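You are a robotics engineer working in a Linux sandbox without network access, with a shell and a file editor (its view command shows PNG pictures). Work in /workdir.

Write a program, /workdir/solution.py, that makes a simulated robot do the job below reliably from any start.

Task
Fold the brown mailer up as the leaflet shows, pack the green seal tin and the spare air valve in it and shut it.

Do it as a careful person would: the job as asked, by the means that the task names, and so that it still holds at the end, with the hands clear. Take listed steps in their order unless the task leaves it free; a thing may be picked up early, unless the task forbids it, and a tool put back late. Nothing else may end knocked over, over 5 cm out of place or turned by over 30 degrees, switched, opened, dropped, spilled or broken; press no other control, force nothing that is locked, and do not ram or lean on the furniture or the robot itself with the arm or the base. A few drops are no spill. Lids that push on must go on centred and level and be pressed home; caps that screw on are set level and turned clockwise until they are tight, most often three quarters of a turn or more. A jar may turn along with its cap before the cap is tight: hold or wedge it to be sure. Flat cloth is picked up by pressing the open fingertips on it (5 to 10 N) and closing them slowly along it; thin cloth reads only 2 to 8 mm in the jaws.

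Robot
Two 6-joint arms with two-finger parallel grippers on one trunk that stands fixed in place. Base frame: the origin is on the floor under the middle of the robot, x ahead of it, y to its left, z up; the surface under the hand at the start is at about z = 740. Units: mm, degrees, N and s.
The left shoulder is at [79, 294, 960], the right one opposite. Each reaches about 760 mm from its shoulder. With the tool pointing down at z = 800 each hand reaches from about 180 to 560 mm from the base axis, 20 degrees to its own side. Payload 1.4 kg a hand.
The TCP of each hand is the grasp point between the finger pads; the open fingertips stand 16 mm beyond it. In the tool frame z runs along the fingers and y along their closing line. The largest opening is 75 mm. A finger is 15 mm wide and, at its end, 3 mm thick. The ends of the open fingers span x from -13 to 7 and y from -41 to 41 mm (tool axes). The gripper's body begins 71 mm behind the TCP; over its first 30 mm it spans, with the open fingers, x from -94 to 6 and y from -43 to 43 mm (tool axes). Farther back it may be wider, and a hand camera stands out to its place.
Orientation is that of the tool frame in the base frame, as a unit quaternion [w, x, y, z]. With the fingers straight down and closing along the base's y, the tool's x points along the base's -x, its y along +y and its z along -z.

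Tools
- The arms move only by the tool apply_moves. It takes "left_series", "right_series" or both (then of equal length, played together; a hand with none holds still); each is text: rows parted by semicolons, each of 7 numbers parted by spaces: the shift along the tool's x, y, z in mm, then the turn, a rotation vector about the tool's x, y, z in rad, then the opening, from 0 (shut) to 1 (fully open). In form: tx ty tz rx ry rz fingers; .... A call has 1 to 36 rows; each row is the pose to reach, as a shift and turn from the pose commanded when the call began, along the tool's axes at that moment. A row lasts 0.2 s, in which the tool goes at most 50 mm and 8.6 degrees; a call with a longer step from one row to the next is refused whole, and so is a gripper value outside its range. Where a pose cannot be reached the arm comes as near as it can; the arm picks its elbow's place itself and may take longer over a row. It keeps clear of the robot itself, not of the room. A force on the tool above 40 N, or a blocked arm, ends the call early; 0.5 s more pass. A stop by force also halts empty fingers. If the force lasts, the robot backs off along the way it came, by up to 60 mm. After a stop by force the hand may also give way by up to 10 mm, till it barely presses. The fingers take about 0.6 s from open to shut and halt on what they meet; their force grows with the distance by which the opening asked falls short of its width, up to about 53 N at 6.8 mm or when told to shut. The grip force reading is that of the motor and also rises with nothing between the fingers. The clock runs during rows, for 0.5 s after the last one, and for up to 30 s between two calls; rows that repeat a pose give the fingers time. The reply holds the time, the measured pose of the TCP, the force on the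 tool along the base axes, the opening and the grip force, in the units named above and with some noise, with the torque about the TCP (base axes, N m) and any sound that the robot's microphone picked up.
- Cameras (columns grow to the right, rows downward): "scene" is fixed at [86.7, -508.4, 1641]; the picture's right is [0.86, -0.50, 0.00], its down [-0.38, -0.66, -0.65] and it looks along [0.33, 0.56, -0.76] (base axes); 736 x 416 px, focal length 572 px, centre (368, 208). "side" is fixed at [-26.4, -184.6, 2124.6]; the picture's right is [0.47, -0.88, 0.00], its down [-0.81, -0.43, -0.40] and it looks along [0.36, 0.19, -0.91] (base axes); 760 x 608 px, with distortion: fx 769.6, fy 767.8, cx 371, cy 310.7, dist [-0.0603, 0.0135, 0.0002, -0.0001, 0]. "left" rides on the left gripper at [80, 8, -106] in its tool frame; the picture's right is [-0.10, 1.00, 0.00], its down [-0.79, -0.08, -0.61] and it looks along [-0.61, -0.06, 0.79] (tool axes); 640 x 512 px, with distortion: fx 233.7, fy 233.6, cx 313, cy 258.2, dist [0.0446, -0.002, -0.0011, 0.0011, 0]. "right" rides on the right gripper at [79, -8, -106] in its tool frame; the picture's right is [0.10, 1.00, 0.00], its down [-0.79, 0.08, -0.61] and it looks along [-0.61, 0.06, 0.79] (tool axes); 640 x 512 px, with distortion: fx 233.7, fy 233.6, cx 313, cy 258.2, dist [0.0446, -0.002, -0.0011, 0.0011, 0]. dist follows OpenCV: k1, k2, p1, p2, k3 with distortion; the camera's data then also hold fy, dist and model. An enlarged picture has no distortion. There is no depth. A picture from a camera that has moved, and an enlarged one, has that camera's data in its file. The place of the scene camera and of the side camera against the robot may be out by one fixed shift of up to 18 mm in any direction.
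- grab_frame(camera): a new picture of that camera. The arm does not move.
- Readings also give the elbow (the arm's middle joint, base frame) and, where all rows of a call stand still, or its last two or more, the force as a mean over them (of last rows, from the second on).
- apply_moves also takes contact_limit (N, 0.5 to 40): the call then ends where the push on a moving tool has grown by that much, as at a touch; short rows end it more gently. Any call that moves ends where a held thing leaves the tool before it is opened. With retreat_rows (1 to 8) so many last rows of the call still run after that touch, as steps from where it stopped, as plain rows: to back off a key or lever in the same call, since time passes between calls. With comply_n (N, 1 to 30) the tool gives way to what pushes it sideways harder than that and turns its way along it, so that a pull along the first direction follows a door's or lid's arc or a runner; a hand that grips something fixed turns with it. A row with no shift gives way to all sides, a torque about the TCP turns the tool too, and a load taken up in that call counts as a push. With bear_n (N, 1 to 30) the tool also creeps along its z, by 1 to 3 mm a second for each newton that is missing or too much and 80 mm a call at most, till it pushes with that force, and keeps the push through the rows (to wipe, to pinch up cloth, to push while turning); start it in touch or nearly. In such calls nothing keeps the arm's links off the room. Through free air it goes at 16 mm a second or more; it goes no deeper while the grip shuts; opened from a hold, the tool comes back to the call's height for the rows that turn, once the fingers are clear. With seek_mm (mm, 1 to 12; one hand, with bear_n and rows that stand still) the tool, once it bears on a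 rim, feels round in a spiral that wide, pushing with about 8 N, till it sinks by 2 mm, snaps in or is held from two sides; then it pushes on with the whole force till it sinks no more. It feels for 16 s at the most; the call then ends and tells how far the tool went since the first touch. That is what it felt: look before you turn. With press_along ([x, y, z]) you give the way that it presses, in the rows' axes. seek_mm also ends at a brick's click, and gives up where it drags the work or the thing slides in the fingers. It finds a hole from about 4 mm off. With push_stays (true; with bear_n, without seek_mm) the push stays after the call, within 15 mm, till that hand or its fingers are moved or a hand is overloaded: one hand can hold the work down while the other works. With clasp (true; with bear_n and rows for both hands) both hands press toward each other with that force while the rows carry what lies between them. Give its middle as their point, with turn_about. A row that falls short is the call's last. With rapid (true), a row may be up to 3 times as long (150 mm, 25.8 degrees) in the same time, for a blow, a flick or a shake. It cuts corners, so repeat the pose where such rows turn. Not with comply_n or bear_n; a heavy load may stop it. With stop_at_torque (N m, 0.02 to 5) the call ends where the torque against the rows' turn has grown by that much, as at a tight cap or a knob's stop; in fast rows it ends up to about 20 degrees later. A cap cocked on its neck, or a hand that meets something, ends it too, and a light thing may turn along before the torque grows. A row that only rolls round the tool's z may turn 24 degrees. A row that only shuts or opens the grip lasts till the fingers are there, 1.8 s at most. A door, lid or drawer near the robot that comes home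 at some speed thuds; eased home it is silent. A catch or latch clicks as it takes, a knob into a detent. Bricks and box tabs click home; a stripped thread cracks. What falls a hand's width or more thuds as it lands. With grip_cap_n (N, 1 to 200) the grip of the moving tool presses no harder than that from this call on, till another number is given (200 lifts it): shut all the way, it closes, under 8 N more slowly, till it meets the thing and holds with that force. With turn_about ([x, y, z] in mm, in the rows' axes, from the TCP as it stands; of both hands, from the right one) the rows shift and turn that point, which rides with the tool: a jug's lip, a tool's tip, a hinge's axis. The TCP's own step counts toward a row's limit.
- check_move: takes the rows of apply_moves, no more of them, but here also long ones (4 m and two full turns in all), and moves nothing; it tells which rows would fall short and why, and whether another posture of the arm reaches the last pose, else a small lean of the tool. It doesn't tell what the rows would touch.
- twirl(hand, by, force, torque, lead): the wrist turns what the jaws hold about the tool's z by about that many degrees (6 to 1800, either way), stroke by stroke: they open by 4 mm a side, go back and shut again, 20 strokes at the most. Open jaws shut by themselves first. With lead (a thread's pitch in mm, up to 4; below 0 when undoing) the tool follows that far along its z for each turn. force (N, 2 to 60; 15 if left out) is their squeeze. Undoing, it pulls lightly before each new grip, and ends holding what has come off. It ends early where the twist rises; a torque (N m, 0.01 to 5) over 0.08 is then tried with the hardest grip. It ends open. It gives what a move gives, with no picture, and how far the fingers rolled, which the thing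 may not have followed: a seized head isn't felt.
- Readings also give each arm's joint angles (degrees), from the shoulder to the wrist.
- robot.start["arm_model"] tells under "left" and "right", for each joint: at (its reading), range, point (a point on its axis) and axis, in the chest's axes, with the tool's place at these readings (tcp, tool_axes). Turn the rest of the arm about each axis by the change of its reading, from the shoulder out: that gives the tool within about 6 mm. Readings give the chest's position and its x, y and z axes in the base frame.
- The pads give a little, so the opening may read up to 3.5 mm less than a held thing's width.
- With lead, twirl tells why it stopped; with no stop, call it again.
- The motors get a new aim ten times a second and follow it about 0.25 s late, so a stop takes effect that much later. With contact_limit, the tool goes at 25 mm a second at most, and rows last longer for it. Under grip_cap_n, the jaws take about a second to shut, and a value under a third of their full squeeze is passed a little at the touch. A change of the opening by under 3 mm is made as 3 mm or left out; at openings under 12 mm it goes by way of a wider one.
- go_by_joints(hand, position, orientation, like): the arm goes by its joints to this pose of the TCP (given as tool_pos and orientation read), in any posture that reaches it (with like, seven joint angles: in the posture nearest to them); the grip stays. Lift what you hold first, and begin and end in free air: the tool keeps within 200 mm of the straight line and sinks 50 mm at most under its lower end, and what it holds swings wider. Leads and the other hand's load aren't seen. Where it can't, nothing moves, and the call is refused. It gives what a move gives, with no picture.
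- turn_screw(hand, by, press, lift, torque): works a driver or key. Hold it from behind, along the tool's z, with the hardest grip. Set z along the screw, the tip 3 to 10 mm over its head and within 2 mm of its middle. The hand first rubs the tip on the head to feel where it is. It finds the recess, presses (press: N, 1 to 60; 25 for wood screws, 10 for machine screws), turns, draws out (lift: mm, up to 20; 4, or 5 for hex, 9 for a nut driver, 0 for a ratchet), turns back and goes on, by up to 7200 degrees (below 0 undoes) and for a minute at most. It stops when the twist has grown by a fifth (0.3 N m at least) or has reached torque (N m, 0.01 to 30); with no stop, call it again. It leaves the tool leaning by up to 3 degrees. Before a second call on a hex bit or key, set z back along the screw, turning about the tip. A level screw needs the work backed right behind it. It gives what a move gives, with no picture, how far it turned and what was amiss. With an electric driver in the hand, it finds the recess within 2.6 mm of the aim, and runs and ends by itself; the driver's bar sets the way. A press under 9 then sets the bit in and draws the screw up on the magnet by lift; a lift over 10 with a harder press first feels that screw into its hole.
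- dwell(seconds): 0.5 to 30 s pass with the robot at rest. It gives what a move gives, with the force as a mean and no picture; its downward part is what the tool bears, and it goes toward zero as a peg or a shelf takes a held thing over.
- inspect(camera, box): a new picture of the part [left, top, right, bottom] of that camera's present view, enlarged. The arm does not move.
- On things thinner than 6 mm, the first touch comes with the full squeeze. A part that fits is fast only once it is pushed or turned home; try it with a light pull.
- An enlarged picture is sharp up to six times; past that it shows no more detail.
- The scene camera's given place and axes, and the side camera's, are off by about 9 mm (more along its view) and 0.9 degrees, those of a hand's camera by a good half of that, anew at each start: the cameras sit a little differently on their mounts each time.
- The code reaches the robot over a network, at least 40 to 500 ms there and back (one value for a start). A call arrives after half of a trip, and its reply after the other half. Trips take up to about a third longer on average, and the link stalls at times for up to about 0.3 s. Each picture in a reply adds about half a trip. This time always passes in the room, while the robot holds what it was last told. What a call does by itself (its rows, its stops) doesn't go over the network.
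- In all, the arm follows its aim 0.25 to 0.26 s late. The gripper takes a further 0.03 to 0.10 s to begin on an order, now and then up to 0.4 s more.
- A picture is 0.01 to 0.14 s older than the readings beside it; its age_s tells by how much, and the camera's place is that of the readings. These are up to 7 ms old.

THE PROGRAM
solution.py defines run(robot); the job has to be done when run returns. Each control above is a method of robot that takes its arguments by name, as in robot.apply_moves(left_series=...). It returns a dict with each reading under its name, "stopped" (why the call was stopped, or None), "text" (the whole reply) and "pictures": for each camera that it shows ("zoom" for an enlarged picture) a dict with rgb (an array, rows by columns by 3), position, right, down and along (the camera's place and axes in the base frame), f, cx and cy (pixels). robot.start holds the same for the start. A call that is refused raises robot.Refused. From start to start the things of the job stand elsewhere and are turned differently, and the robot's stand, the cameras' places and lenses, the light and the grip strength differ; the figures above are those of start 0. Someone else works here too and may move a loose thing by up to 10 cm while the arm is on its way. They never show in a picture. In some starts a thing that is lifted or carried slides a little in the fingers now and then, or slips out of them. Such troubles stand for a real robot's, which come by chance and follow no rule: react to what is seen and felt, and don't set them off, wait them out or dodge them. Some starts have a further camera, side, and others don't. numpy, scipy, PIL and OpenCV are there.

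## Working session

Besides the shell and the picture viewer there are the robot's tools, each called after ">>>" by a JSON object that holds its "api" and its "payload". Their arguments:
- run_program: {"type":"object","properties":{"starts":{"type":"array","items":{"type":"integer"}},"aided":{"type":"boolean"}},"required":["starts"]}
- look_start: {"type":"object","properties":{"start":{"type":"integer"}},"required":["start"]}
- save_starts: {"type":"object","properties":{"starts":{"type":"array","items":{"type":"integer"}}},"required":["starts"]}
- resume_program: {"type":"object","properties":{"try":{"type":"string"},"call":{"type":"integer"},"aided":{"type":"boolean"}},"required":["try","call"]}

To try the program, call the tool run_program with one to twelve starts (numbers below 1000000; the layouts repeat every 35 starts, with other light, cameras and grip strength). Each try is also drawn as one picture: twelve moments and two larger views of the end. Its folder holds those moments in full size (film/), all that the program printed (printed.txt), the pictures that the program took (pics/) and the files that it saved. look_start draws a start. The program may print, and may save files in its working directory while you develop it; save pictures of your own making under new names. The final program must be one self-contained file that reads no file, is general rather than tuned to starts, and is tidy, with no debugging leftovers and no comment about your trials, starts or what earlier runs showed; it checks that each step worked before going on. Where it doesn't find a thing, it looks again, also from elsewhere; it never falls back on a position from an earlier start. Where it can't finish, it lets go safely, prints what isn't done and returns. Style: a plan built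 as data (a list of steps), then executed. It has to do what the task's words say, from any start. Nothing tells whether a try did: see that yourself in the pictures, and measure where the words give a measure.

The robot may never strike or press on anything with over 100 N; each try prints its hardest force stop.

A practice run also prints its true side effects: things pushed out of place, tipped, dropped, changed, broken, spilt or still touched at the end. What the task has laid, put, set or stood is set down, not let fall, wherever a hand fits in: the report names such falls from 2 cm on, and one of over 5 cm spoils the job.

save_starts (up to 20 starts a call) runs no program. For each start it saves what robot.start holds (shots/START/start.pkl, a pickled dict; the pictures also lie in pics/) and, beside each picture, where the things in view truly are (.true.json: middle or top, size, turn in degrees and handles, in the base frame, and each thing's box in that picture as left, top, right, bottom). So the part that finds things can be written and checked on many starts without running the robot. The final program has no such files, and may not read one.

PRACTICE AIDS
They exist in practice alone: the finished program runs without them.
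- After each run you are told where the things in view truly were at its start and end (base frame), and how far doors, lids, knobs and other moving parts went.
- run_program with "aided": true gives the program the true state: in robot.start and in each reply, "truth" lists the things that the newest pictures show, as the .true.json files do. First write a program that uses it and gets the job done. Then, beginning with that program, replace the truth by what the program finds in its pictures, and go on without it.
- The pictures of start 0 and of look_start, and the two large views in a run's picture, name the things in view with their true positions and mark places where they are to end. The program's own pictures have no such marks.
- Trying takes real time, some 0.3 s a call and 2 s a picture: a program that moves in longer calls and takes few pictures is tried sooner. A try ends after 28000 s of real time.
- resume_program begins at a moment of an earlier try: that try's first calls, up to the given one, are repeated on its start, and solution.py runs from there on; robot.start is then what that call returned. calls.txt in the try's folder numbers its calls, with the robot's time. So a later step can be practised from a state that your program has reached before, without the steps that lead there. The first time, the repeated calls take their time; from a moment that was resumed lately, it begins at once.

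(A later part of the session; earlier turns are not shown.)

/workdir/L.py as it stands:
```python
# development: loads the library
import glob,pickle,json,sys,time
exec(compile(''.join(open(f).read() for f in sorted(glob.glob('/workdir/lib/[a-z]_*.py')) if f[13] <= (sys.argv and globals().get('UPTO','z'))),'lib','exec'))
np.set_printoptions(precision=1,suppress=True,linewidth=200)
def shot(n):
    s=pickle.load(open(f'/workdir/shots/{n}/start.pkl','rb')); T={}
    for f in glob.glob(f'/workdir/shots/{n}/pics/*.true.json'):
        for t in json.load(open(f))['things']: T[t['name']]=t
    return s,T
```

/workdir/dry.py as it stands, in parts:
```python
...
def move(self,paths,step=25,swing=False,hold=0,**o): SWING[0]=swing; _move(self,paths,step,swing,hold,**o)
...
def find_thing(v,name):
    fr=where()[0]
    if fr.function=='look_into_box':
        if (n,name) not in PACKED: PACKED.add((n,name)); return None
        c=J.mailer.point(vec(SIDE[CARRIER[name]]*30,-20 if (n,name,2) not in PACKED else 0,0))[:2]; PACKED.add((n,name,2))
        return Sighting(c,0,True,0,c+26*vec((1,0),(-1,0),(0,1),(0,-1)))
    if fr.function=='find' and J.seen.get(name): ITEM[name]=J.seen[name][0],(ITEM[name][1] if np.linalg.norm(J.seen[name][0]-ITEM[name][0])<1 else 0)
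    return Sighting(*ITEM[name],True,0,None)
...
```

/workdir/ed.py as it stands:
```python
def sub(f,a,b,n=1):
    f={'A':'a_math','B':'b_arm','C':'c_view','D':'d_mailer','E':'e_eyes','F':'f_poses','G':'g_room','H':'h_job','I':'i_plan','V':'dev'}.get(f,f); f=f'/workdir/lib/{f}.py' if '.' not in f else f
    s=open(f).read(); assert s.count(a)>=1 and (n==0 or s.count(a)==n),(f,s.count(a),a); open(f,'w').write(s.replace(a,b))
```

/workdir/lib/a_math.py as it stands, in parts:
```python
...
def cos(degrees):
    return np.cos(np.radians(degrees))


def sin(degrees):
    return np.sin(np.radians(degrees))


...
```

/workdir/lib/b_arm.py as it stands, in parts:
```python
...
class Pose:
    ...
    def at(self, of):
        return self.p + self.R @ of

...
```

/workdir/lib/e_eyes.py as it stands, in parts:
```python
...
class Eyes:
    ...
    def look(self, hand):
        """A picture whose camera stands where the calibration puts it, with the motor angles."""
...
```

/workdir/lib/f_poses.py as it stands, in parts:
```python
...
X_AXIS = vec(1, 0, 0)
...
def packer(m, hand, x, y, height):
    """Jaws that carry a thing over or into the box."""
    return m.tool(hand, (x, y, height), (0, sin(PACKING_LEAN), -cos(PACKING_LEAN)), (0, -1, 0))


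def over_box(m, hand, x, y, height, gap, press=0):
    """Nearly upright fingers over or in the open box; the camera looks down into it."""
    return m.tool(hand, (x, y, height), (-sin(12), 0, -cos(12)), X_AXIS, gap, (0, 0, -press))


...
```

```bash
cd /workdir && cat > /tmp/e.py <<'EOF'
from ed import sub
sub('F','PACKING_LEAN = 26','PACKING_LEAN = 30')
sub('F','(x, y, height), (-sin(12), 0, -cos(12)), X_AXIS, gap, (0, 0, -press))','(x, y, height), (-sin(12), sin(11), -1), X_AXIS, gap, (0, 0, -press))')
sub('H','''[over_box(m, hand, 20, -45, 135, 75), over_box(m, hand, -20, -18, 125, 75)]''','''[over_box(m, hand, 60, -60, 135, 0), over_box(m, hand, -20, -18, 125, 0)]''')
sub('H','''        found = find_thing(self.eyes.look(hand), name)
        if found and found.whole and (abs''','''        found = find_thing(self.eyes.look(hand), name)
        self.move({hand: over_box(m, hand, 40, -50, 135, 0)}, step=30)
        if found and found.whole and (abs''')
sub('H','''at(-25, 90), at(-6, 84), at(-4, 30)]''','''at(-25, 90), at(-10, 84), at(-7, 30)]''')
sub('H','''at(-4, 11))
        self.move({hand: [at(-6, 50), at(-40, 120)]}''','''at(-7, 11))
        self.move({hand: [at(-10, 50), at(-45, 120)]}''')
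sub('H','max(y, -30) + way','max(y, -24) + way')
sub('H','VALVE: 9}','VALVE: 10}')
sub('G','packer(m, hand, 30, -4, 11), over_box(m, hand, -20, -18, 125, 75)','packer(m, hand, 30, -7, 11), over_box(m, hand, -20, -18, 125, 0)')
EOF
PYTHONPATH=. python3 /tmp/e.py; python3 dry.py 13 15 8 12 2>&1 | cut -c1-170; ONLY="leaf J hands trunk table" timeout 550 python3 dry.py 1 15 0 2 10 18 20 22 25 27 32 34 2>&1 | cut -c1-130 | grep -v time
```

```text
layout 8 edge 150.0 {'tin': (array([231., 227.]), -59.0), 'valve': (array([ 278., -334.]), -161.0)} (array([435., 130., 740.]), -9)
   13 put_in:1369<pack:1379 rlid 3 finger-lid row 14/15; rpanel 3 carriage-lid
   13 set_down:1305<put_in:1371 rlid 3 finger-lid row 3/4; rpanel 3 carriage-lid
   13 set_down:1306<put_in:1371 rlid 3 finger-lid row 0/3; rpanel 3 carriage-lid
   13 put_in:1372<pack:1379 rlid 4 finger-lid row 0/9
   14 put_in:1369<pack:1379 llid 3 finger-lid row 13/14; lpanel 3 carriage-lid
   14 set_down:1305<put_in:1371 llid 3 finger-lid row 3/4; lpanel 3 carriage-lid
   14 set_down:1306<put_in:1371 llid 3 finger-lid row 0/3; lpanel 3 carriage-lid
   14 put_in:1372<pack:1379 llid 4 finger-lid row 0/9
   time 517
layout 12 edge 234.0 {'tin': (array([412., 335.]), -68.0), 'valve': (array([ 388., -264.]), -17.0)} (array([557., 233., 740.]), 3)
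   13 put_in:1369<pack:1379 rlid 3 finger-lid row 14/15; rpanel 3 carriage-lid
   13 set_down:1305<put_in:1371 rlid 3 finger-lid row 3/4; rpanel 3 carriage-lid
   13 set_down:1306<put_in:1371 rlid 3 finger-lid row 0/3; rpanel 3 carriage-lid
   13 put_in:1372<pack:1379 rlid 4 finger-lid row 0/9
   14 put_in:1369<pack:1379 llid 3 finger-lid row 13/14; lpanel 3 carriage-lid
   14 set_down:1305<put_in:1371 llid 3 finger-lid row 1/4; lpanel 3 carriage-lid
   14 set_down:1306<put_in:1371 llid 3 finger-lid row 0/3; lpanel 3 carriage-lid
   14 put_in:1372<pack:1379 llid 4 finger-lid row 0/9
   time 505
layout 0 edge 246.0 {'tin': (array([399., 383.]), 162.0), 'valve': (array([ 586., -223.]), 81.0)} (array([602., 177., 740.]), 14)
   4 raise_back:1461 rtable 10 carriage
   4 raise_back:1462 rtable 10 carriage
   4 raise_back:1477 hands 22 finger-finger row 8/9
   6 fold_ears:1559 hands 16 finger-carriage row 22/23
   6 fold_ears:1567 hands 19 carriage-carriage row 36/37
   6 fold_ears:1570 hands 23 finger-carriage row 0/7
   7 fold_ears:1559 hands 16 carriage-finger row 22/23
   7 fold_ears:1567 hands 18 carriage-carriage row 36/37
   7 fold_ears:1570 hands 23 carriage-finger row 0/7
   8 square_walls:1592 hands 23 carriage-body row 5/6
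   8 release_front:1186<square_walls:1594 hands 23 carriage-body row 1/2
   8 release_front:1187<square_walls:1594 hands 23 body-j5 row 2/5
layout 2 edge 156.0 {'tin': (array([331., 299.]), -179.0), 'valve': (array([ 314., -303.]), 92.0)} (array([500., 126., 740.]), 5)
   3 stroke_blank:1426<turn_blank:1448 lleaf 25 
   4 raise_back:1461 rtable 10 carriage
   4 raise_back:1462 rtable 10 carriage
   4 raise_back:1477 hands 22 finger-finger row 8/9
   6 fold_ears:1559 hands 16 finger-carriage row 22/23
   6 fold_ears:1567 hands 19 carriage-carriage row 36/37
   6 fold_ears:1570 hands 23 finger-carriage row 0/7
   7 fold_ears:1559 hands 16 carriage-finger row 22/23
   7 fold_ears:1567 hands 18 carriage-carriage row 36/37
   7 fold_ears:1570 hands 23 carriage-finger row 0/7
   8 square_walls:1592 hands 23 carriage-body row 5/6
   8 release_front:1186<square_walls:1594 hands 23 carriage-body row 1/2
   8 release_front:1187<square_walls:1594 hands 25 body-j5 row 2/5
   14 pick:1283<put_in:1359 ltrunk 13 
   14 pick:1288<put_in:1359 ltrunk 13 
   14 pick:1290<put_in:1359 ltrunk 13 
   14 pick:1291<put_in:1359 ltrunk 13 
   14 pick:1293<put_in:1359 ltrunk 13 
   14 put_in:1365<pack:1379 ltrunk 14 
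layout 10 edge 345.0 {'tin': (array([496., 315.]), -101.0), 'valve': (array([ 716., -259.]), -33.0)} (array([684., 220., 740.]), 3
   4 raise_back:1461 rtable 10 carriage
   4 raise_back:1462 rtable 10 carriage
   4 raise_back:1477 hands 22 finger-finger row 8/9
   6 fold_ears:1559 hands 16 finger-carriage row 22/23
   6 fold_ears:1567 hands 19 carriage-carriage row 36/37
   6 fold_ears:1570 hands 23 finger-carriage row 0/7
   7 fold_ears:1559 hands 16 carriage-finger row 22/23
   7 fold_ears:1567 hands 18 carriage-carriage row 36/37
   7 fold_ears:1570 hands 23 carriage-finger row 0/7
   8 square_walls:1592 hands 23 carriage-body row 5/6
   8 release_front:1186<square_walls:1594 hands 23 carriage-body row 1/2
   8 release_front:1187<square_walls:1594 hands 24 body-j5 row 2/5
layout 18 edge 192.0 {'tin': (array([311., 140.]), -163.0), 'valve': (array([ 452., -477.]), -10.0)} (array([538., 102., 740.]), -
   4 raise_back:1461 rtable 10 carriage
   4 raise_back:1462 rtable 10 carriage
   4 raise_back:1477 hands 22 finger-finger row 8/9
   6 fold_ears:1559 hands 16 finger-carriage row 22/23
   6 fold_ears:1567 hands 19 carriage-carriage row 36/37
   6 fold_ears:1570 hands 23 finger-carriage row 0/7
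   7 fold_ears:1559 hands 16 carriage-finger row 22/23
   7 fold_ears:1567 hands 18 carriage-carriage row 36/37
   7 fold_ears:1570 hands 23 carriage-finger row 0/7
   8 square_walls:1592 hands 23 carriage-body row 5/6
   8 release_front:1186<square_walls:1594 hands 23 carriage-body row 1/2
   8 release_front:1187<square_walls:1594 hands 23 body-j5 row 2/5
layout 20 edge 181.2 {'tin': (array([316., 313.]), -160.0), 'valve': (array([ 352., -162.]), 10.0)} (array([473., 226., 740.]), 9)
   3 stroke_blank:1431<turn_blank:1448 hands 25 j5-j5 row 7/26
   4 raise_back:1461 rtable 10 carriage
   4 raise_back:1462 rtable 10 carriage
   4 raise_back:1477 hands 22 finger-finger row 8/9
   6 fold_ears:1559 hands 16 finger-carriage row 22/23
   6 fold_ears:1567 hands 19 carriage-carriage row 36/37
   6 fold_ears:1570 hands 23 finger-carriage row 0/7
   7 fold_ears:1559 hands 16 carriage-finger row 22/23
   7 fold_ears:1567 hands 18 carriage-carriage row 36/37
   7 fold_ears:1570 hands 23 carriage-finger row 0/7
   8 square_walls:1592 hands 23 carriage-body row 5/6
   8 release_front:1186<square_walls:1594 hands 23 carriage-body row 1/2
   14 put_in:1365<pack:1379 ltrunk 5 
   14 put_in:1369<pack:1379 ltrunk 7 
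layout 22 edge 294.0 {'tin': (array([543., 441.]), 146.0), 'valve': (array([ 455., -147.]), 176.0)} (array([660., 330., 740.]), 0)
   4 raise_back:1461 rtable 10 carriage
   4 raise_back:1462 rtable 10 carriage
   4 raise_back:1477 hands 22 finger-finger row 8/9
   6 fold_ears:1559 hands 16 finger-carriage row 22/23
   6 fold_ears:1567 hands 19 carriage-carriage row 36/37
   6 fold_ears:1570 hands 23 finger-carriage row 0/7
   7 fold_ears:1559 hands 16 carriage-finger row 22/23
   7 fold_ears:1567 hands 18 carriage-carriage row 36/37
   7 fold_ears:1570 hands 23 carriage-finger row 0/7
   8 square_walls:1592 hands 23 carriage-body row 5/6
   8 release_front:1186<square_walls:1594 hands 23 carriage-body row 1/2
   8 release_front:1187<square_walls:1594 hands 23 body-j5 row 2/5
layout 25 edge 345.0 {'tin': (array([512., 458.]), 0.0), 'valve': (array([ 598., -277.]), -143.0)} (array([660., 268., 740.]), -3)
   4 raise_back:1461 rtable 10 carriage
   4 raise_back:1462 rtable 10 carriage
   4 raise_back:1477 hands 22 finger-finger row 8/9
   6 fold_ears:1559 hands 16 finger-carriage row 22/23
   6 fold_ears:1567 hands 19 carriage-carriage row 36/37
   6 fold_ears:1570 hands 23 finger-carriage row 0/7
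   7 fold_ears:1559 hands 16 carriage-finger row 22/23
   7 fold_ears:1567 hands 18 carriage-carriage row 36/37
   7 fold_ears:1570 hands 23 carriage-finger row 0/7
   8 square_walls:1592 hands 23 carriage-body row 5/6
   8 release_front:1186<square_walls:1594 hands 23 carriage-body row 1/2
   8 release_front:1187<square_walls:1594 hands 24 body-j5 row 2/5
layout 27 edge 189.0 {'tin': (array([302., 305.]), 34.0), 'valve': (array([ 460., -228.]), 169.0)} (array([474., 172., 740.]), -3)
   4 raise_back:1461 rtable 10 carriage
   4 raise_back:1462 rtable 10 carriage
   4 raise_back:1477 hands 22 finger-finger row 8/9
   6 fold_ears:1559 hands 16 finger-carriage row 22/23
   6 fold_ears:1567 hands 19 carriage-carriage row 36/37
   6 fold_ears:1570 hands 23 finger-carriage row 0/7
   7 fold_ears:1559 hands 16 carriage-finger row 22/23
   7 fold_ears:1567 hands 18 carriage-carriage row 36/37
   7 fold_ears:1570 hands 23 carriage-finger row 0/7
   8 square_walls:1592 hands 23 carriage-body row 5/6
   8 release_front:1185<square_walls:1594 hands 24 j5-j5 row 1/2
   8 release_front:1186<square_walls:1594 hands 23 carriage-body row 1/2
   14 put_in:1365<pack:1379 ltrunk -0 
   14 put_in:1369<pack:1379 ltrunk 4 
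layout 32 edge 312.0 {'tin': (array([494., 482.]), -166.0), 'valve': (array([ 664., -114.]), -169.0)} (array([680., 240., 740.]), 
   4 raise_back:1461 rtable 10 carriage
   4 raise_back:1462 rtable 10 carriage
   4 raise_back:1477 hands 22 finger-finger row 8/9
   6 fold_ears:1559 hands 16 finger-carriage row 22/23
   6 fold_ears:1567 hands 19 carriage-carriage row 36/37
   6 fold_ears:1570 hands 23 finger-carriage row 0/7
   7 fold_ears:1559 hands 16 carriage-finger row 22/23
   7 fold_ears:1567 hands 18 carriage-carriage row 36/37
   7 fold_ears:1570 hands 23 carriage-finger row 0/7
   8 square_walls:1592 hands 23 carriage-body row 5/6
   8 release_front:1186<square_walls:1594 hands 23 carriage-body row 1/2
   8 release_front:1187<square_walls:1594 hands 23 body-j5 row 2/5
layout 34 edge 153.0 {'tin': (array([394., 297.]), 74.0), 'valve': (array([ 466., -250.]), 15.0)} (array([491., 192., 740.]), 0)
   4 raise_back:1461 rtable 10 carriage
   4 raise_back:1462 rtable 10 carriage
   4 raise_back:1477 hands 22 finger-finger row 8/9
   6 fold_ears:1559 hands 16 finger-carriage row 22/23
   6 fold_ears:1567 hands 19 carriage-carriage row 36/37
   6 fold_ears:1570 hands 23 finger-carriage row 0/7
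   7 fold_ears:1559 hands 16 carriage-finger row 22/23
   7 fold_ears:1567 hands 18 carriage-carriage row 36/37
   7 fold_ears:1570 hands 23 carriage-finger row 0/7
   8 square_walls:1592 hands 23 carriage-body row 5/6
   8 release_front:1186<square_walls:1594 hands 23 carriage-body row 1/2
   8 release_front:1187<square_walls:1594 hands 24 body-j5 row 2/5
```

```bash
cd /workdir && ls && wc -l lib/*.py && cat lib/h_job.py
```

```text
L.py
calib.py
clear.py
col.py
dry.py
ed.py
env.py
feas.py
fingerfit.py
fingerfit2.py
fit2.py
geo.py
lg.sh
lib
mk.py
old
pics
plan.py
rect.py
rf.py
rooms.pkl
runs
sh.py
sheet.py
shots
sm.py
solution.py
src
start0
summ.py
t1.py
t2.py
t3.py
t4.py
top.py
v
x
   88 lib/a_math.py
  256 lib/b_arm.py
  173 lib/c_view.py
  197 lib/d_mailer.py
  129 lib/dev.py
   68 lib/e_eyes.py
  135 lib/f_poses.py
   83 lib/g_room.py
  783 lib/h_job.py
   55 lib/i_plan.py
 1967 total
# ---------------------------------------------------------------- the steps
# Each starts with free hands or with the hold that the step before has left, and raises Failed if its check fails.

CARRIER = {TIN: LEFT, VALVE: RIGHT}
GRIP_WIDTH = {TIN: (47, 56), VALVE: (19, 36)}
GRIP_OFFSET = {TIN: 6, VALVE: 10}
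FULL_GRIP = 200
HELD_FRONT = 86
# Rows of the flap's angle, the fingers' outward lean, their opening and, if given, their push.
SIDE_RAISING = (30, 52, 0), (50, 52, 10), (70, 50, 25), (88, 48, 40)
SIDE_ROLLING = (20, 46, 40, 33), (45, 42, 42, 33), (70, 40, 44, 31), (95, 42, 48, 28)
SIDE_SETTING = (115, 34, 45, 28), (135, 22, 36, 29, 2), (160, 8, 22, 31, 1)


class Job:
    def __init__(self, robot):
        self.body = Body(robot)
        self.eyes = Eyes(self.body)
        self.move = self.body.move
        self.mailer = self.holder = self.room = None
        self.stations, self.seen, self.locked = {}, {}, []
        self.floor = 0.0

    # ---- looking

    def watch(self, *hands):
        """Brings these hands to where they overlook the mailer."""
        away = {hand: pose for hand in hands for pose in [lookout(hand, self.mailer)]
                if np.linalg.norm(pose.tip - self.body.pose(hand).tip) > 30 or self.body.gap(hand) < 70}
        if away:
            self.move(away, step=40, swing=True)
        for hand, pose in away.items():
            if np.linalg.norm(self.body.lag(hand)) > 18:
                self.body.jump(hand, pose)

    def locate(self, *loose, doubt=15):
        """Corrects the mailer's place, which may be so many millimetres out, and its loose creases from both hands' pictures."""
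        self.follow()
        views = [self.eyes.look(hand) for hand in HANDS]
        fits = [fit_mailer(views, self.mailer, loose, doubt)]
        if fits[0][1] > 0.07 and doubt >= 15:
            fits.append(fit_mailer(views, search_mailer(views, self.mailer, loose), loose, doubt))
        fitted, misfit = min(fits, key=lambda fit: fit[1])
        require(misfit < 0.15, "the mailer does not look as it should")
        self.mailer.place, self.mailer.angles = fitted.place, fitted.angles
        if self.holder:
            self.attach(self.holder[0])

    def find_blank(self):
        """Finds the flat blank wherever it lies, first from the lookouts, then with the scene camera too."""
        self.watch(*HANDS)
        views = [self.eyes.look(hand) for hand in HANDS]
        for more in ([], ["scene"]):
            maps = [view.from_above(BOARD, 1.0 * view.card - view.table)[0] for view in views + [*map(self.eyes.grab, more)]]
            blank, share = match_blank(sum(maps), np.arange(0, 360, 4))
            if share > 0.9:
                self.mailer.place = blank.place
                return self.locate()
        raise Failed("the blank is not in view")

    def survey(self):
        """Finds table and blank, and calibrates both arms and their cameras on the blank."""
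        body, eyes = self.body, self.eyes
        eyes.sightings = []
        for hand in HANDS:
            body.arms[hand].calibration = np.zeros(len(CALIBRATION_SPREAD))
            body.jump(hand, pointing(vec(320, -220 * SIDE[hand], TABLE + 200), 180, 5))
        self.move({hand: body.aimed(hand).moved(gap=75) for hand in HANDS}, hold=2)
        views = [eyes.look(hand) for hand in HANDS] + [eyes.grab("scene")]
        edge = find_table(views)
        evidence = sum(view.from_above(BOARD, 1.0 * view.card - view.table)[0] for view in views)
        self.mailer, share = match_blank(evidence, np.arange(0, 360, 4))
        require(share > 0.6, "the blank is not in view")
        self.watch(*HANDS)
        for hand in HANDS:
            mounted = False
            for pose in calibration_tour(hand, *self.mailer.place[:2]):
                self.move({hand: pose}, step=40, swing=True, hold=1)
                view = eyes.look(hand)
                mounted = mounted or eyes.find_mount(hand, view)
                eyes.sight_blank(hand, view, self.mailer)
            self.watch(hand)
        for hand in HANDS:
            view = eyes.look(hand)
            eyes.sight_blank(hand, view, self.mailer)
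            misses = [miss for miss, sighting in zip(eyes.miss, eyes.sightings) if sighting[0] == hand]
            require(sum(miss < 3 for miss in misses) >= max(6, len(misses) - 1), "the pictures of the blank disagree")
            views.append(view)
        for name in CARRIER:
            found = Sighting.best(find_thing(view, name) for view in views)
            self.seen[name] = [found.centre] if found else []
        self.plan_stations(edge)

    def plan_stations(self, edge):
        for y, height in ((240, 170), (330, 210)):
            self.move({LEFT: pointing(vec(365, y, TABLE + height), 180, 28, 75)}, step=40, swing=True)
            leaflet = find_leaflet(self.eyes.look(LEFT), edge)
            if leaflet:
                self.room = Room(self.body.arms, edge, *leaflet)
                self.stations = {name: self.room.station(name) for name in STATIONS}
                return
        raise Failed("the leaflet is not in view")

    # ---- holding the mailer

    def attach(self, hand):
        pose = self.body.pose(hand)
        self.holder = hand, self.mailer.local(pose.tip), self.mailer.axes.T @ pose.R

    def follow(self):
        """Takes the mailer's place from the hand that holds it."""
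        if self.holder:
            (hand, tip, axes), m = self.holder, self.mailer
            pose = self.body.pose(hand)
            m.place[2] = wrap(heading(pose.R[:, 1]) - heading(axes[:, 1]))
            m.place[:2] = (pose.tip - m.axes @ tip)[:2]

    def stands_at(self, station):
        off = self.mailer.place - self.stations[station]
        return np.linalg.norm(off[:2]) < 20 and abs(wrap(off[2])) < 5

    def carry(self, station, lift=20):
        """Sets the held mailer down where the next step can reach it, and leans on it a little."""
        self.follow()
        (hand, tip, axes), start = self.holder, self.mailer.place
        way = self.stations[station] - start
        way[2] = wrap(way[2])

        def at(part, height, press=0):
            m = Mailer(start + part * way)
            return Pose(m.point(tip) + height * UP, m.axes @ axes, push=(0, 0, -press))

        parts = 0, 0.25, 0.5, 0.75, 1
        self.watch(OTHER[hand])
        self.move({hand: [at(part, lift) for part in parts] + [at(1, 10)],
                   OTHER[hand]: [lookout(OTHER[hand], Mailer(start + part * way)) for part in parts]}, step=20)
        self.move({hand: [at(1, 1), at(1, 1, 5)]}, step=4)
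        require(self.body.gap(hand) > 1, "the mailer has slipped")
        self.locate()

    def bring(self, station, *loose):
        """Moves the box by its front wall, unless it stands well where it is."""
        self.watch(*HANDS)
        self.locate(*loose)
        if not self.stands_at(station) and self.room.spare(station, self.mailer.place).min() < 25:
            self.hold_front(RIGHT)
            self.carry(station, 10)
            self.release_front(88)
            self.watch(RIGHT)
            self.locate(*loose)

    def present(self, hand):
        """Has the other hand hold the box where this one can work on its own side."""
        if self.holder and not self.stands_at(hand):
            self.carry(hand)
        (self.hold_side if OTHER[hand] in self.locked else self.hold_front)(OTHER[hand])
        if not self.stands_at(hand):
            self.carry(hand)

    def hold_front(self, hand):
        if self.holder and self.holder[0] == hand:
            return
        self.release_front()
        m = self.mailer
        self.watch(*HANDS)
        self.locate("back")
        angle = m.angles["front"]
        self.move({hand: front_grip(m, hand, angle, 50, up=100)}, step=35, swing=True)
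        self.move({hand: front_grip(m, hand, angle, 50)}, step=15)
        self.body.settle(hand)
        self.move({hand: front_grip(m, hand, angle, 0)}, hold=2, grip_cap_n=FULL_GRIP)
        require(1 < self.body.gap(hand) < 5, "the front wall is not in the jaws")
        self.move({hand: front_grip(m, hand, HELD_FRONT, press=9)}, step=10)
        m.angles["front"] = HELD_FRONT
        self.attach(hand)
        self.locate()

    def release_front(self, angle=80):
        if self.holder:
            self.follow()
            (hand, _, _), m, self.holder = self.holder, self.mailer, None
            lean = about(m.axes[:, 0], m.angles["front"] - angle)
            pose = self.body.pose(hand).turned(m.point(FRONT_CREASE), lean)
            m.angles["front"] = angle
            self.move({hand: pose}, step=10)
            self.move({hand: pose.moved(gap=36)}, hold=1)
            self.move({hand: [pose.moved(lean @ UP * 40), pose.moved(lean @ m.axes @ (30 * SIDE[hand], -25, 80))]}, step=25)

    def hold_side(self, hand, near=False):
        """Takes hold of a locked side wall."""
        if self.holder and self.holder[0] == hand:
            return
        m = self.mailer
        if not near:
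            self.watch(*HANDS)
            self.locate()
            self.move({hand: side_grip(m, hand, 100, 30, y=-56)}, step=30, swing=True)
        self.move({hand: side_grip(m, hand, 36, 30)}, step=12, grip_cap_n=FULL_GRIP)
        self.body.settle(hand)
        self.move({hand: side_grip(m, hand, 36)}, hold=3, grip_cap_n=25)
        require(5 < self.body.gap(hand) < 14, "the side wall is not in the jaws")
        self.move({hand: side_grip(m, hand, 36, press=6)}, step=5)
        self.attach(hand)

    def release_side(self, hand):
        self.follow()
        self.holder, pose = None, self.body.pose(hand)
        self.move({hand: [pose, pose.moved(gap=30)]}, step=10, hold=2, grip_cap_n=FULL_GRIP)
        self.move({hand: pose.moved(self.mailer.axes @ (0, -20, 70))}, step=20)

    def let_go(self):
        """Opens both hands and draws them back along their fingers."""
        self.follow()
        hands, self.holder = sorted(HANDS, key=lambda hand: self.body.arms[hand].push[2], reverse=True), None
        for hand in hands:
            pose = self.body.pose(hand)
            if pose.tip[2] < TABLE + 230:
                self.move({hand: pose}, step=10)
                self.move({hand: pose.moved(gap=min(75, self.body.gap(hand) + 20))}, hold=2, grip_cap_n=FULL_GRIP)
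                self.move({hand: pose.moved(25 * UP - 55 * pose.R[:, 2])}, step=15)

    # ---- the loose things

    def find(self, name):
        """Looks for a thing from above: where it was last seen, then all over its side of the table."""
        hand = CARRIER[name]
        spots = [(self.room.edge + x, -SIDE[hand] * y) for y in (300, 170, 450) for x in (80, 200, 330)]
        for spot in self.seen[name] + spots:
            for _ in range(3):
                toward = heading(self.body.arms[hand].shoulder[:2] - spot)
                poses = [pointing(vec(*spot, TABLE + 110) + level(toward) * (2 * lean - 30), toward, lean, 75)
                         for lean in (5, 10, 0, 15, -5, -10, *range(20, 75, 5))]
                pose = max(poses, key=lambda each: min(self.room.clearance(hand, each), 30))
                if self.room.clearance(hand, pose) < 0:
                    break
                self.move({hand: pose}, step=40, swing=True)
                found = find_thing(self.eyes.look(hand), name)
                if not found:
                    break
                close, spot = np.linalg.norm(found.centre - spot) < 50, found.centre
                if close and found.whole:
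                    self.seen[name] = [spot]
                    return found.centre, found.yaw
        raise Failed(f"the {name} is not in view")

    def best_grasp(self, name, centre, yaw, leans):
        """The camera's heading and the lean with which the thing can be taken; None if it is out of reach."""
        def spare(grasp):
            return min(self.room.clearance(CARRIER[name], pointing(vec(*centre, TABLE + height), *grasp)) for height in (9, 70))

        cameras = np.arange(90, 271, 15) if name == TIN else (yaw, yaw + 180)
        grasp = max(((camera, lean) for camera in cameras for lean in leans),
                    key=lambda each: min(spare(each), 35) - abs(each[1] - PACKING_LEAN) / 10 - 2 * cos(each[0]))
        return grasp if spare(grasp) > 12 else None

    def pull_nearer(self, name, centre):
        hand = CARRIER[name]
        way = self.body.arms[hand].shoulder[:2] - centre
        require(np.linalg.norm(way) > 450, f"the {name} is out of reach")
        toward, goal = heading(way), centre + 150 * unit(self.parking(name) - centre)

        def at(place, height, press=0):
            return pointing(vec(*place, TABLE + height), toward, 48, 0, (0, 0, -press))

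        self.move({hand: at(centre, 60)}, step=30, swing=True)
        self.body.settle(hand)
        self.move({hand: [at(centre, 24), at(centre, 22, 5), at(goal, 22, 5), at(goal, 24), at(goal, 90)]}, step=10)
        self.seen[name] = [goal]

    def pick(self, name, leans):
        """Takes a thing off the table; gives the lean of the grasp."""
        hand = CARRIER[name]
        for _ in range(5):
            centre, yaw = self.find(name)
            grasp = self.best_grasp(name, centre, yaw, leans)
            if grasp is None:
                self.pull_nearer(name, centre)
                continue

            def at(height, gap=None):
                return pointing(vec(*centre, TABLE + height) + GRIP_OFFSET[name] * level(grasp[0]), *grasp, gap)

            self.move({hand: at(60, 75)}, step=30, swing=True, grip_cap_n=FULL_GRIP)
            self.body.settle(hand)
            found = find_thing(self.eyes.look(hand), name)
            if found and found.whole and np.linalg.norm(found.centre - centre) < 15 and (name == TIN or abs(sin(found.yaw - yaw)) < 0.25):
                centre = found.centre
                self.move({hand: at(28)}, step=15)
                self.body.settle(hand)
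                self.move({hand: at(8)}, step=8)
                self.move({hand: at(8, 0)}, hold=3, grip_cap_n=25)
                self.require_held(name)
                self.move({hand: at(40)}, step=15)
                return grasp[1]
        raise Failed(f"the {name} can't be taken")

    def require_held(self, name):
        low, high = GRIP_WIDTH[name]
        require(low < self.body.gap(CARRIER[name]) < high, f"the {name} is not in the jaws")

    def set_down(self, name, pose):
        """Lowers the held thing from a little above this pose till it stands, and opens."""
        hand = CARRIER[name]
< truncated lines 353-542 >
...       def lifted(angle, push, radius=164.3):
            return lifter_on_arc(m, angle, radius, 8 + 0.8 * angle, push, floor=self.floor, gap=70)

        self.move({LEFT: flat(-124, 25)}, step=15)
        self.move({LEFT: [flat(-124, 10), flat(-124, -2, press=2)]}, step=6)
        self.floor = m.local(self.body.pose(LEFT).tip)[2]
        self.move({LEFT: [flat(-113, self.floor - 2, 3, 4), flat(-113, self.floor - 3, force, 7), lifted(2, force)]}, step=3)
        self.move({LEFT: [lifted(angle, force) for angle in (8, 15, 22, 29, 36)]}, step=6)
        self.move({LEFT: [lifted(26, 6), lifted(16, 3), lifted(12, 0, 182)]}, step=10)

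    def scoop_front_edge(self):
        """Slips a slanting fingertip under the raised edge and lifts it; tells whether the blank came along."""
        m, floor = self.mailer, self.floor + 5

        def lifted(angle, radius, pitch, radial=0, along=0):
            return lifter_on_arc(m, angle, radius, pitch, radial, along, pitch - 55 if pitch > 55 else 0, floor)

        self.move({LEFT: lifter(m, -140, 30, 30)}, step=15, hold=2)
        self.move({LEFT: [lifter(m, -130, floor + 8, 45), lifter(m, -122, floor, 45, 0, 1)]}, step=8)
        self.move({LEFT: [lifter(m, -104, floor, 45, 3, 1), lifted(8, 154, 55, 3), lifted(20, 150, 65, 2, 1), lifted(34, 138, 65, 1, 2)]}, step=6)
        m.angles["back"] = 34
        self.locate("back", doubt=2)
        if m.angles["back"] < 24:
            self.move({LEFT: lifted(25, 190, 45)}, step=15)
        return m.angles["back"] >= 24

    def raise_front(self):
        """Takes the front wall, brings the base down under it and creases it."""
        m, hand = self.mailer, RIGHT
        self.watch(*HANDS)
        self.locate("back")

        def grip(angle, tipped=0, **more):
            return front_grip(m, hand, angle, tipped=tipped, **more)

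        tipped = m.angles["back"]
        self.move({hand: grip(tipped, tipped, gap=50, up=100)}, step=25, swing=True)
        self.move({hand: grip(tipped, tipped, gap=50)}, step=20)
        self.body.settle(hand)
        self.move({hand: grip(tipped, tipped, gap=0)}, hold=3, grip_cap_n=FULL_GRIP)
        require(1 < self.body.gap(hand) < 5, "the front wall is not in the jaws")
        self.move({hand: [grip(90 - 4 * part, tipped * part) for part in np.linspace(1, 0, 7)[1:]]}, step=15)
        m.tipped = False
        self.move({hand: [grip(angle, press=4) for angle in (100, 112, 124, 138)]}, step=10)
        self.body.wait(8)
        self.move({hand: [grip(angle, press=2) for angle in (120, 100)] + [grip(HELD_FRONT, press=6)]}, step=15)
        m.angles.update(front=HELD_FRONT, back=62)
        self.locate("back")
        self.attach(hand)
        self.carry(LEFT, 30)

    def fold_ears(self, hand):
        m = self.mailer
        self.present(hand)

        def front(angle, radius=37, height=36, force=0):
            return ear_pusher(m, hand, -1, angle, np.interp(angle, (0, 90), (12, 0)), 0, radius, height, force)

        def back_from_behind(angle):
            forward = np.interp(angle, (0, 60), (10, 25))
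            return ear_pusher(m, hand, 1, angle, forward, -95, 22 + 6 * sin(angle), 22 + 10 * sin(angle), 3.5)

        def back(angle, radius=31, force=0):
            return ear_pusher(m, hand, 1, angle, np.interp(angle, (20, 90), (38, 21)), 9, radius, 28, force)

        self.move({hand: front(-25, height=90)}, step=35, swing=True)
        self.move({hand: [front(-25)] + [front(angle, force=2) for angle in range(0, 141, 20)] + [front(168, force=4)]}, step=12)
        self.body.wait(5)
        self.move({hand: [front(130), front(100), front(65), front(55, 70, 70)]}, step=20)
        m.angles[hand + " front ear"] = 95
        self.follow()
        self.move({hand: [leaning(m, hand, (x, y, 22), 48, 10, -90) for x, y in ((185, 20), (170, 92), (112, 92))]}, step=20)
        self.move({hand: [back_from_behind(angle) for angle in range(0, 91, 18)]}, step=12)
        self.follow()
        self.move({hand: [leaning(m, hand, (165, 15, 40), 48, 30, -95), leaning(m, hand, (150, 48, 30), 48, 38, 5)]
                   + [back(angle, force=2.5) for angle in range(22, 163, 20)] + [back(180, force=4.5)]}, step=12)
        self.body.wait(7)
        self.move({hand: [back(135, 26), back(100, 24), leaning(m, hand, (150, 20, 70), 48, 21, 10)]}, step=20)
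        m.angles.update({hand + " back ear": 92, "back": 62})
        self.watch(hand)
        self.locate("back")

    def pinch_ears(self, hand, y, height, back=90):
        """Shuts the jaws lightly on what stands of the ears at this spot."""
        m = self.mailer
        self.move({hand: ear_grip(m, hand, y - 10, 90, 44, back=back)}, step=30, swing=True)
        self.move({hand: ear_grip(m, hand, y, height, 44, back=back)}, step=12, grip_cap_n=FULL_GRIP)
        self.move({hand: ear_grip(m, hand, y, height, 16, back=back)}, hold=1)
        self.body.settle(hand)
        self.move({hand: ear_grip(m, hand, y, height, back=back)}, hold=6, grip_cap_n=6)
        require(1 < self.body.gap(hand) < 5, "the ear is not in the jaws")

    def square_walls(self, hand):
        """One hand draws the back wall upright by its ear; the other pinches both its ears, which holds both walls upright."""
        m, other = self.mailer, OTHER[hand]
        self.present(hand)
        back = m.angles["back"]
        self.pinch_ears(hand, 19, 28, back)
        self.move({hand: ear_grip(m, hand, 19, 28, back=back)}, hold=2, grip_cap_n=FULL_GRIP)
        self.move({hand: [ear_grip(m, hand, 19, 28, back=angle, press=3) for angle in np.linspace(back, 93, 4)[1:]]}, step=5)
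        m.angles["back"] = 90
        self.release_front(82)
        self.attach(hand)
        self.watch(other)
        for _ in range(3):
            self.locate("back")
            short = 88.5 - m.angles["back"]
            if abs(short) < 1.3:
                break
            self.move({hand: self.body.aimed(hand).turned(m.point(BACK_CREASE), about(m.axes[:, 0], short), push=(0, 0, -3))}, step=5)
            self.attach(hand)
        self.pinch_ears(other, 4, 28)
        pinched = self.body.pose(other).tip
        for depth in np.arange(0, 15, 1.5):
            self.move({other: ear_grip(m, other, 4 + depth / 2, 28 - depth, press=7)}, hold=1)
            if (pinched - self.body.pose(other).tip)[2] > 2:
                break
        self.move({other: self.body.aimed(other)}, hold=3, grip_cap_n=FULL_GRIP)
        self.move({other: self.body.pose(other).moved(push=(0, 0, -8))}, step=5)
        m.angles["front"] = 90
        self.release_side(hand)
        self.attach(other)
        self.watch(hand)
        self.locate("back")
        require(m.angles["back"] > 84, "the back wall is not upright")

    def raise_side(self, hand):
        """Lifts the box to get a fingertip under the side flap, and pushes the flap upright."""
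        m, other = self.mailer, OTHER[hand]
        held = self.body.aimed(other)
        self.move({hand: straddle(m, hand, 250, 70, 52), other: held.moved(42 * UP)}, step=30, swing=True)
        self.move({hand: straddle(m, hand, 240, 12, 52)}, step=15)
        self.body.settle(hand)
        self.move({hand: straddle(m, hand, 200, 12, 52)}, step=10)
        self.move({hand: side_raiser(m, hand, 11, 52, 0, 1), other: held.moved(10 * UP)}, step=7)
        self.move({hand: side_raiser(m, hand, 15, 52, 0, 1), other: held}, step=3)
        self.move({hand: [side_raiser(m, hand, *row) for row in SIDE_RAISING]}, step=10)

    def roll_side(self, hand):
        """Rolls the inner wall over the ears and down."""
        m = self.mailer
        self.move({hand: [side_roller(m, hand, *row) for row in SIDE_ROLLING]}, step=7)
        m.angles.update({hand + " outer": 89, hand + " top": 90, hand + " inner": 12, hand + " front ear": 89, hand + " back ear": 89})
        self.locate()
        for row in SIDE_SETTING:
            self.move({hand: side_roller(m, hand, *row)}, step=4)

    def click_side(self, hand):
        """Squeezes the inner wall against the outer one, and strokes it down in a slackening grip till its tab clicks."""
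        m, body, clicks = self.mailer, self.body, self.body.clicks

        def grip(height, gap=0, press=0):
            return side_grip(m, hand, height, gap, press, 30, -12)

        for _ in range(7):
            self.move({hand: grip(31, 20)}, step=5, hold=1, grip_cap_n=FULL_GRIP)
            self.move({hand: grip(35)}, step=2, hold=3)
            for squeeze, height in ((16, 28), (10, 24), (7, 20), (4, 17)):
                if body.clicks == clicks and 6 < body.gap(hand) < 12:
                    self.move({hand: grip(height, press=7)}, step=1.5, hold=3, grip_cap_n=squeeze)
            if body.clicks > clicks:
                self.move({hand: body.pose(hand).moved(gap=30)}, hold=3, grip_cap_n=FULL_GRIP)
                m.angles.update({hand + " outer": 90, hand + " top": 85, hand + " inner": 95, "front": 89, "back": 90})
                return self.locked.append(hand)
        raise Failed("the side wall's tab has not clicked")

    def lock_side(self, hand):
        self.present(hand)
        self.raise_side(hand)
        self.roll_side(hand)

    def finish_side(self, hand):
        other = OTHER[hand]
        self.click_side(hand)
        if len(self.locked) == 1:
            held = self.holder
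            self.hold_side(hand, near=True)
            held, self.holder = self.holder, held
            self.release_side(other)
            self.holder = held
            self.watch(other)
            self.locate()
        else:
            self.move({hand: self.body.aimed(hand).moved(self.mailer.axes @ (0, -42, 75))}, step=20)
            self.carry("wings")
            self.release_side(other)

    def hold_lid(self, hand):
        """Pinches lid and flap together at their crease, and leans on the box through them."""
        m = self.mailer
        self.bring("wings", "lid")
        self.move({hand: lid_grip(m, hand, 0, 50, 100, 45, 36)}, step=30, swing=True)
        self.move({hand: lid_grip(m, hand, 0, -8, 55, 35, 36)}, step=15)
        self.body.settle(hand)
        self.move({hand: lid_grip(m, hand, 0, -8, 55, 35, 0)}, hold=3, grip_cap_n=FULL_GRIP)
        require(1 < self.body.gap(hand) < 5, "the lid is not in the jaws")
        self.move({hand: lid_grip(m, hand, 0, -8, 55, 35, press=7)}, step=5)
        self.attach(hand)

    def fold_wing(self, hand):
        m, other = self.mailer, OTHER[hand]
        self.hold_lid(other)
        self.move({hand: wing_pusher(m, hand, 0, 90, 28)}, step=30, swing=True)
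        self.follow()
        self.move({hand: wing_pusher(m, hand, 0, behind=28)}, step=15)
        self.move({hand: [wing_pusher(m, hand, angle, force=3) for angle in range(0, 161, 20)]}, step=10)
        self.body.wait(5)
        self.move({hand: [wing_pusher(m, hand, angle) for angle in (130, 100, 70)] + [wing_pusher(m, hand, 50, 80)]}, step=15)
        self.follow()
        self.holder = None
        self.move({other: lid_grip(m, other, 0, -8, 55, 35)}, step=5)
        self.move({other: lid_grip(m, other, 0, -8, 55, 35, 30)}, hold=2)
        self.move({other: [lid_grip(m, other, 0, 50, 100, 45), lid_grip(m, other, 0, 40, 170, 45)]}, step=25)
        m.angles[hand + " wing"] = 90
        self.watch(*HANDS)
        self.locate(hand + " wing")
        require(m.angles[hand + " wing"] > 84, "the wing springs back too far")

    def fold_flap(self, hand):
        m = self.mailer
        self.bring("flap", "lid", "flap")

        def grip(angle, gap=None, press=0, up=24, x=30):
            return lid_grip(m, hand, angle, up, x, 30, gap, press)

        start = max(m.angles["flap"], 0)
        self.move({hand: grip(start, 36, up=65, x=70)}, step=30, swing=True)
        self.move({hand: grip(start, 36)}, step=15)
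        self.body.settle(hand)
        self.move({hand: grip(start, 0)}, hold=3, grip_cap_n=FULL_GRIP)
        require(1 < self.body.gap(hand) < 5, "the flap is not in the jaws")
        self.move({hand: [grip(angle, press=8) for angle in np.linspace(start, 80, 5)]}, step=10)
        self.body.wait(3)
        self.move({hand: [grip(65, press=4), grip(50, press=2)]}, step=10)
        self.move({hand: grip(50, 24)}, hold=2)
        self.move({hand: grip(50, up=80, x=62)}, step=20)
        m.angles["flap"] = 46
        self.watch(hand)
        self.locate("lid", "flap")
        require(m.angles["flap"] > 30, "the flap springs back too far")

    def tuck_flap(self, hand):
        """Wedges lid and flap in the jaws, and swings them down till the flap is behind the front wall."""
        m, body = self.mailer, self.body
        m.angles.update(lid=min(m.angles["lid"], 20), flap=min(m.angles["flap"], 60))
        self.watch(*HANDS)
        self.locate("lid", "flap")
        lid, flap = m.angles["lid"], m.angles["flap"]
        self.move({hand: roof_grip(m, hand, lid, flap, 44, above=25)}, step=25, swing=True)
        self.move({hand: roof_grip(m, hand, lid, flap, 44, above=4)}, step=10)
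        body.settle(hand)
        self.move({hand: [roof_grip(m, hand, max(lid, row[0]), *row[1:], press=4)
                          for row in ((2, 68, 46), (4, 88, 48), (8, 105, 44), (14, 120))]}, step=6)
        m.angles.update(lid=24, flap=115)
        for _ in range(4):
            self.move({hand: body.aimed(hand).moved(gap=body.gap(hand) - 4, push=(0, 0, -4))}, hold=2)
            self.locate("lid", "flap")
            if m.angles["flap"] > 111:
                break
            self.move({hand: roof_grip(m, hand, m.angles["lid"], 122, press=5)}, step=4)
        else:
            raise Failed("the flap does not bend far enough to pass the front wall")
        pose, hinge, lid, gap = body.pose(hand), m.point(LID_CREASE), m.angles["lid"], body.gap(hand)
        self.move({hand: [pose.turned(hinge, about(m.axes[:, 0], angle - lid), push=(0, 0, -3))
                          for angle in np.linspace(lid, 66, 6)[1:]]}, step=6)
        self.move({hand: [lid_pusher(m, hand, *row) for row in (
            (71, (66 - lid) / 2, gap, 3), (75, 5, gap + 2, 3), (82, 0, 44, 4), (90, 0, 48, 6))]}, step=5, hold=2)
        self.move({hand: body.aimed(hand).moved(60 * UP)}, step=15)
        m.angles.update(lid=84, flap=90)
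        self.watch(hand)
        self.locate("lid", "flap")
        require(m.angles["lid"] > 70 and m.angles["flap"] > 80, "the flap is not behind the front wall")

    def press_lid(self, hand):
        m = self.mailer
        self.watch(*HANDS)
        self.locate("lid")

        def at(height, press=0):
            return m.tool(hand, (0, -25, height), (-0.4, 0.2, -1), (1, -1, 0), 0, (0, 0, -press))

        self.move({hand: at(125)}, step=25, swing=True)
        self.move({hand: [at(68, 2), at(64, 5)]}, step=6, hold=2)
        self.move({hand: at(130)}, step=15)
        m.angles.update(lid=90, flap=89)
        self.watch(hand)
        self.body.wait(3)
        self.locate("lid")
        require(m.angles["lid"] > LID_SHUT - 2, "the lid does not stay shut")
```

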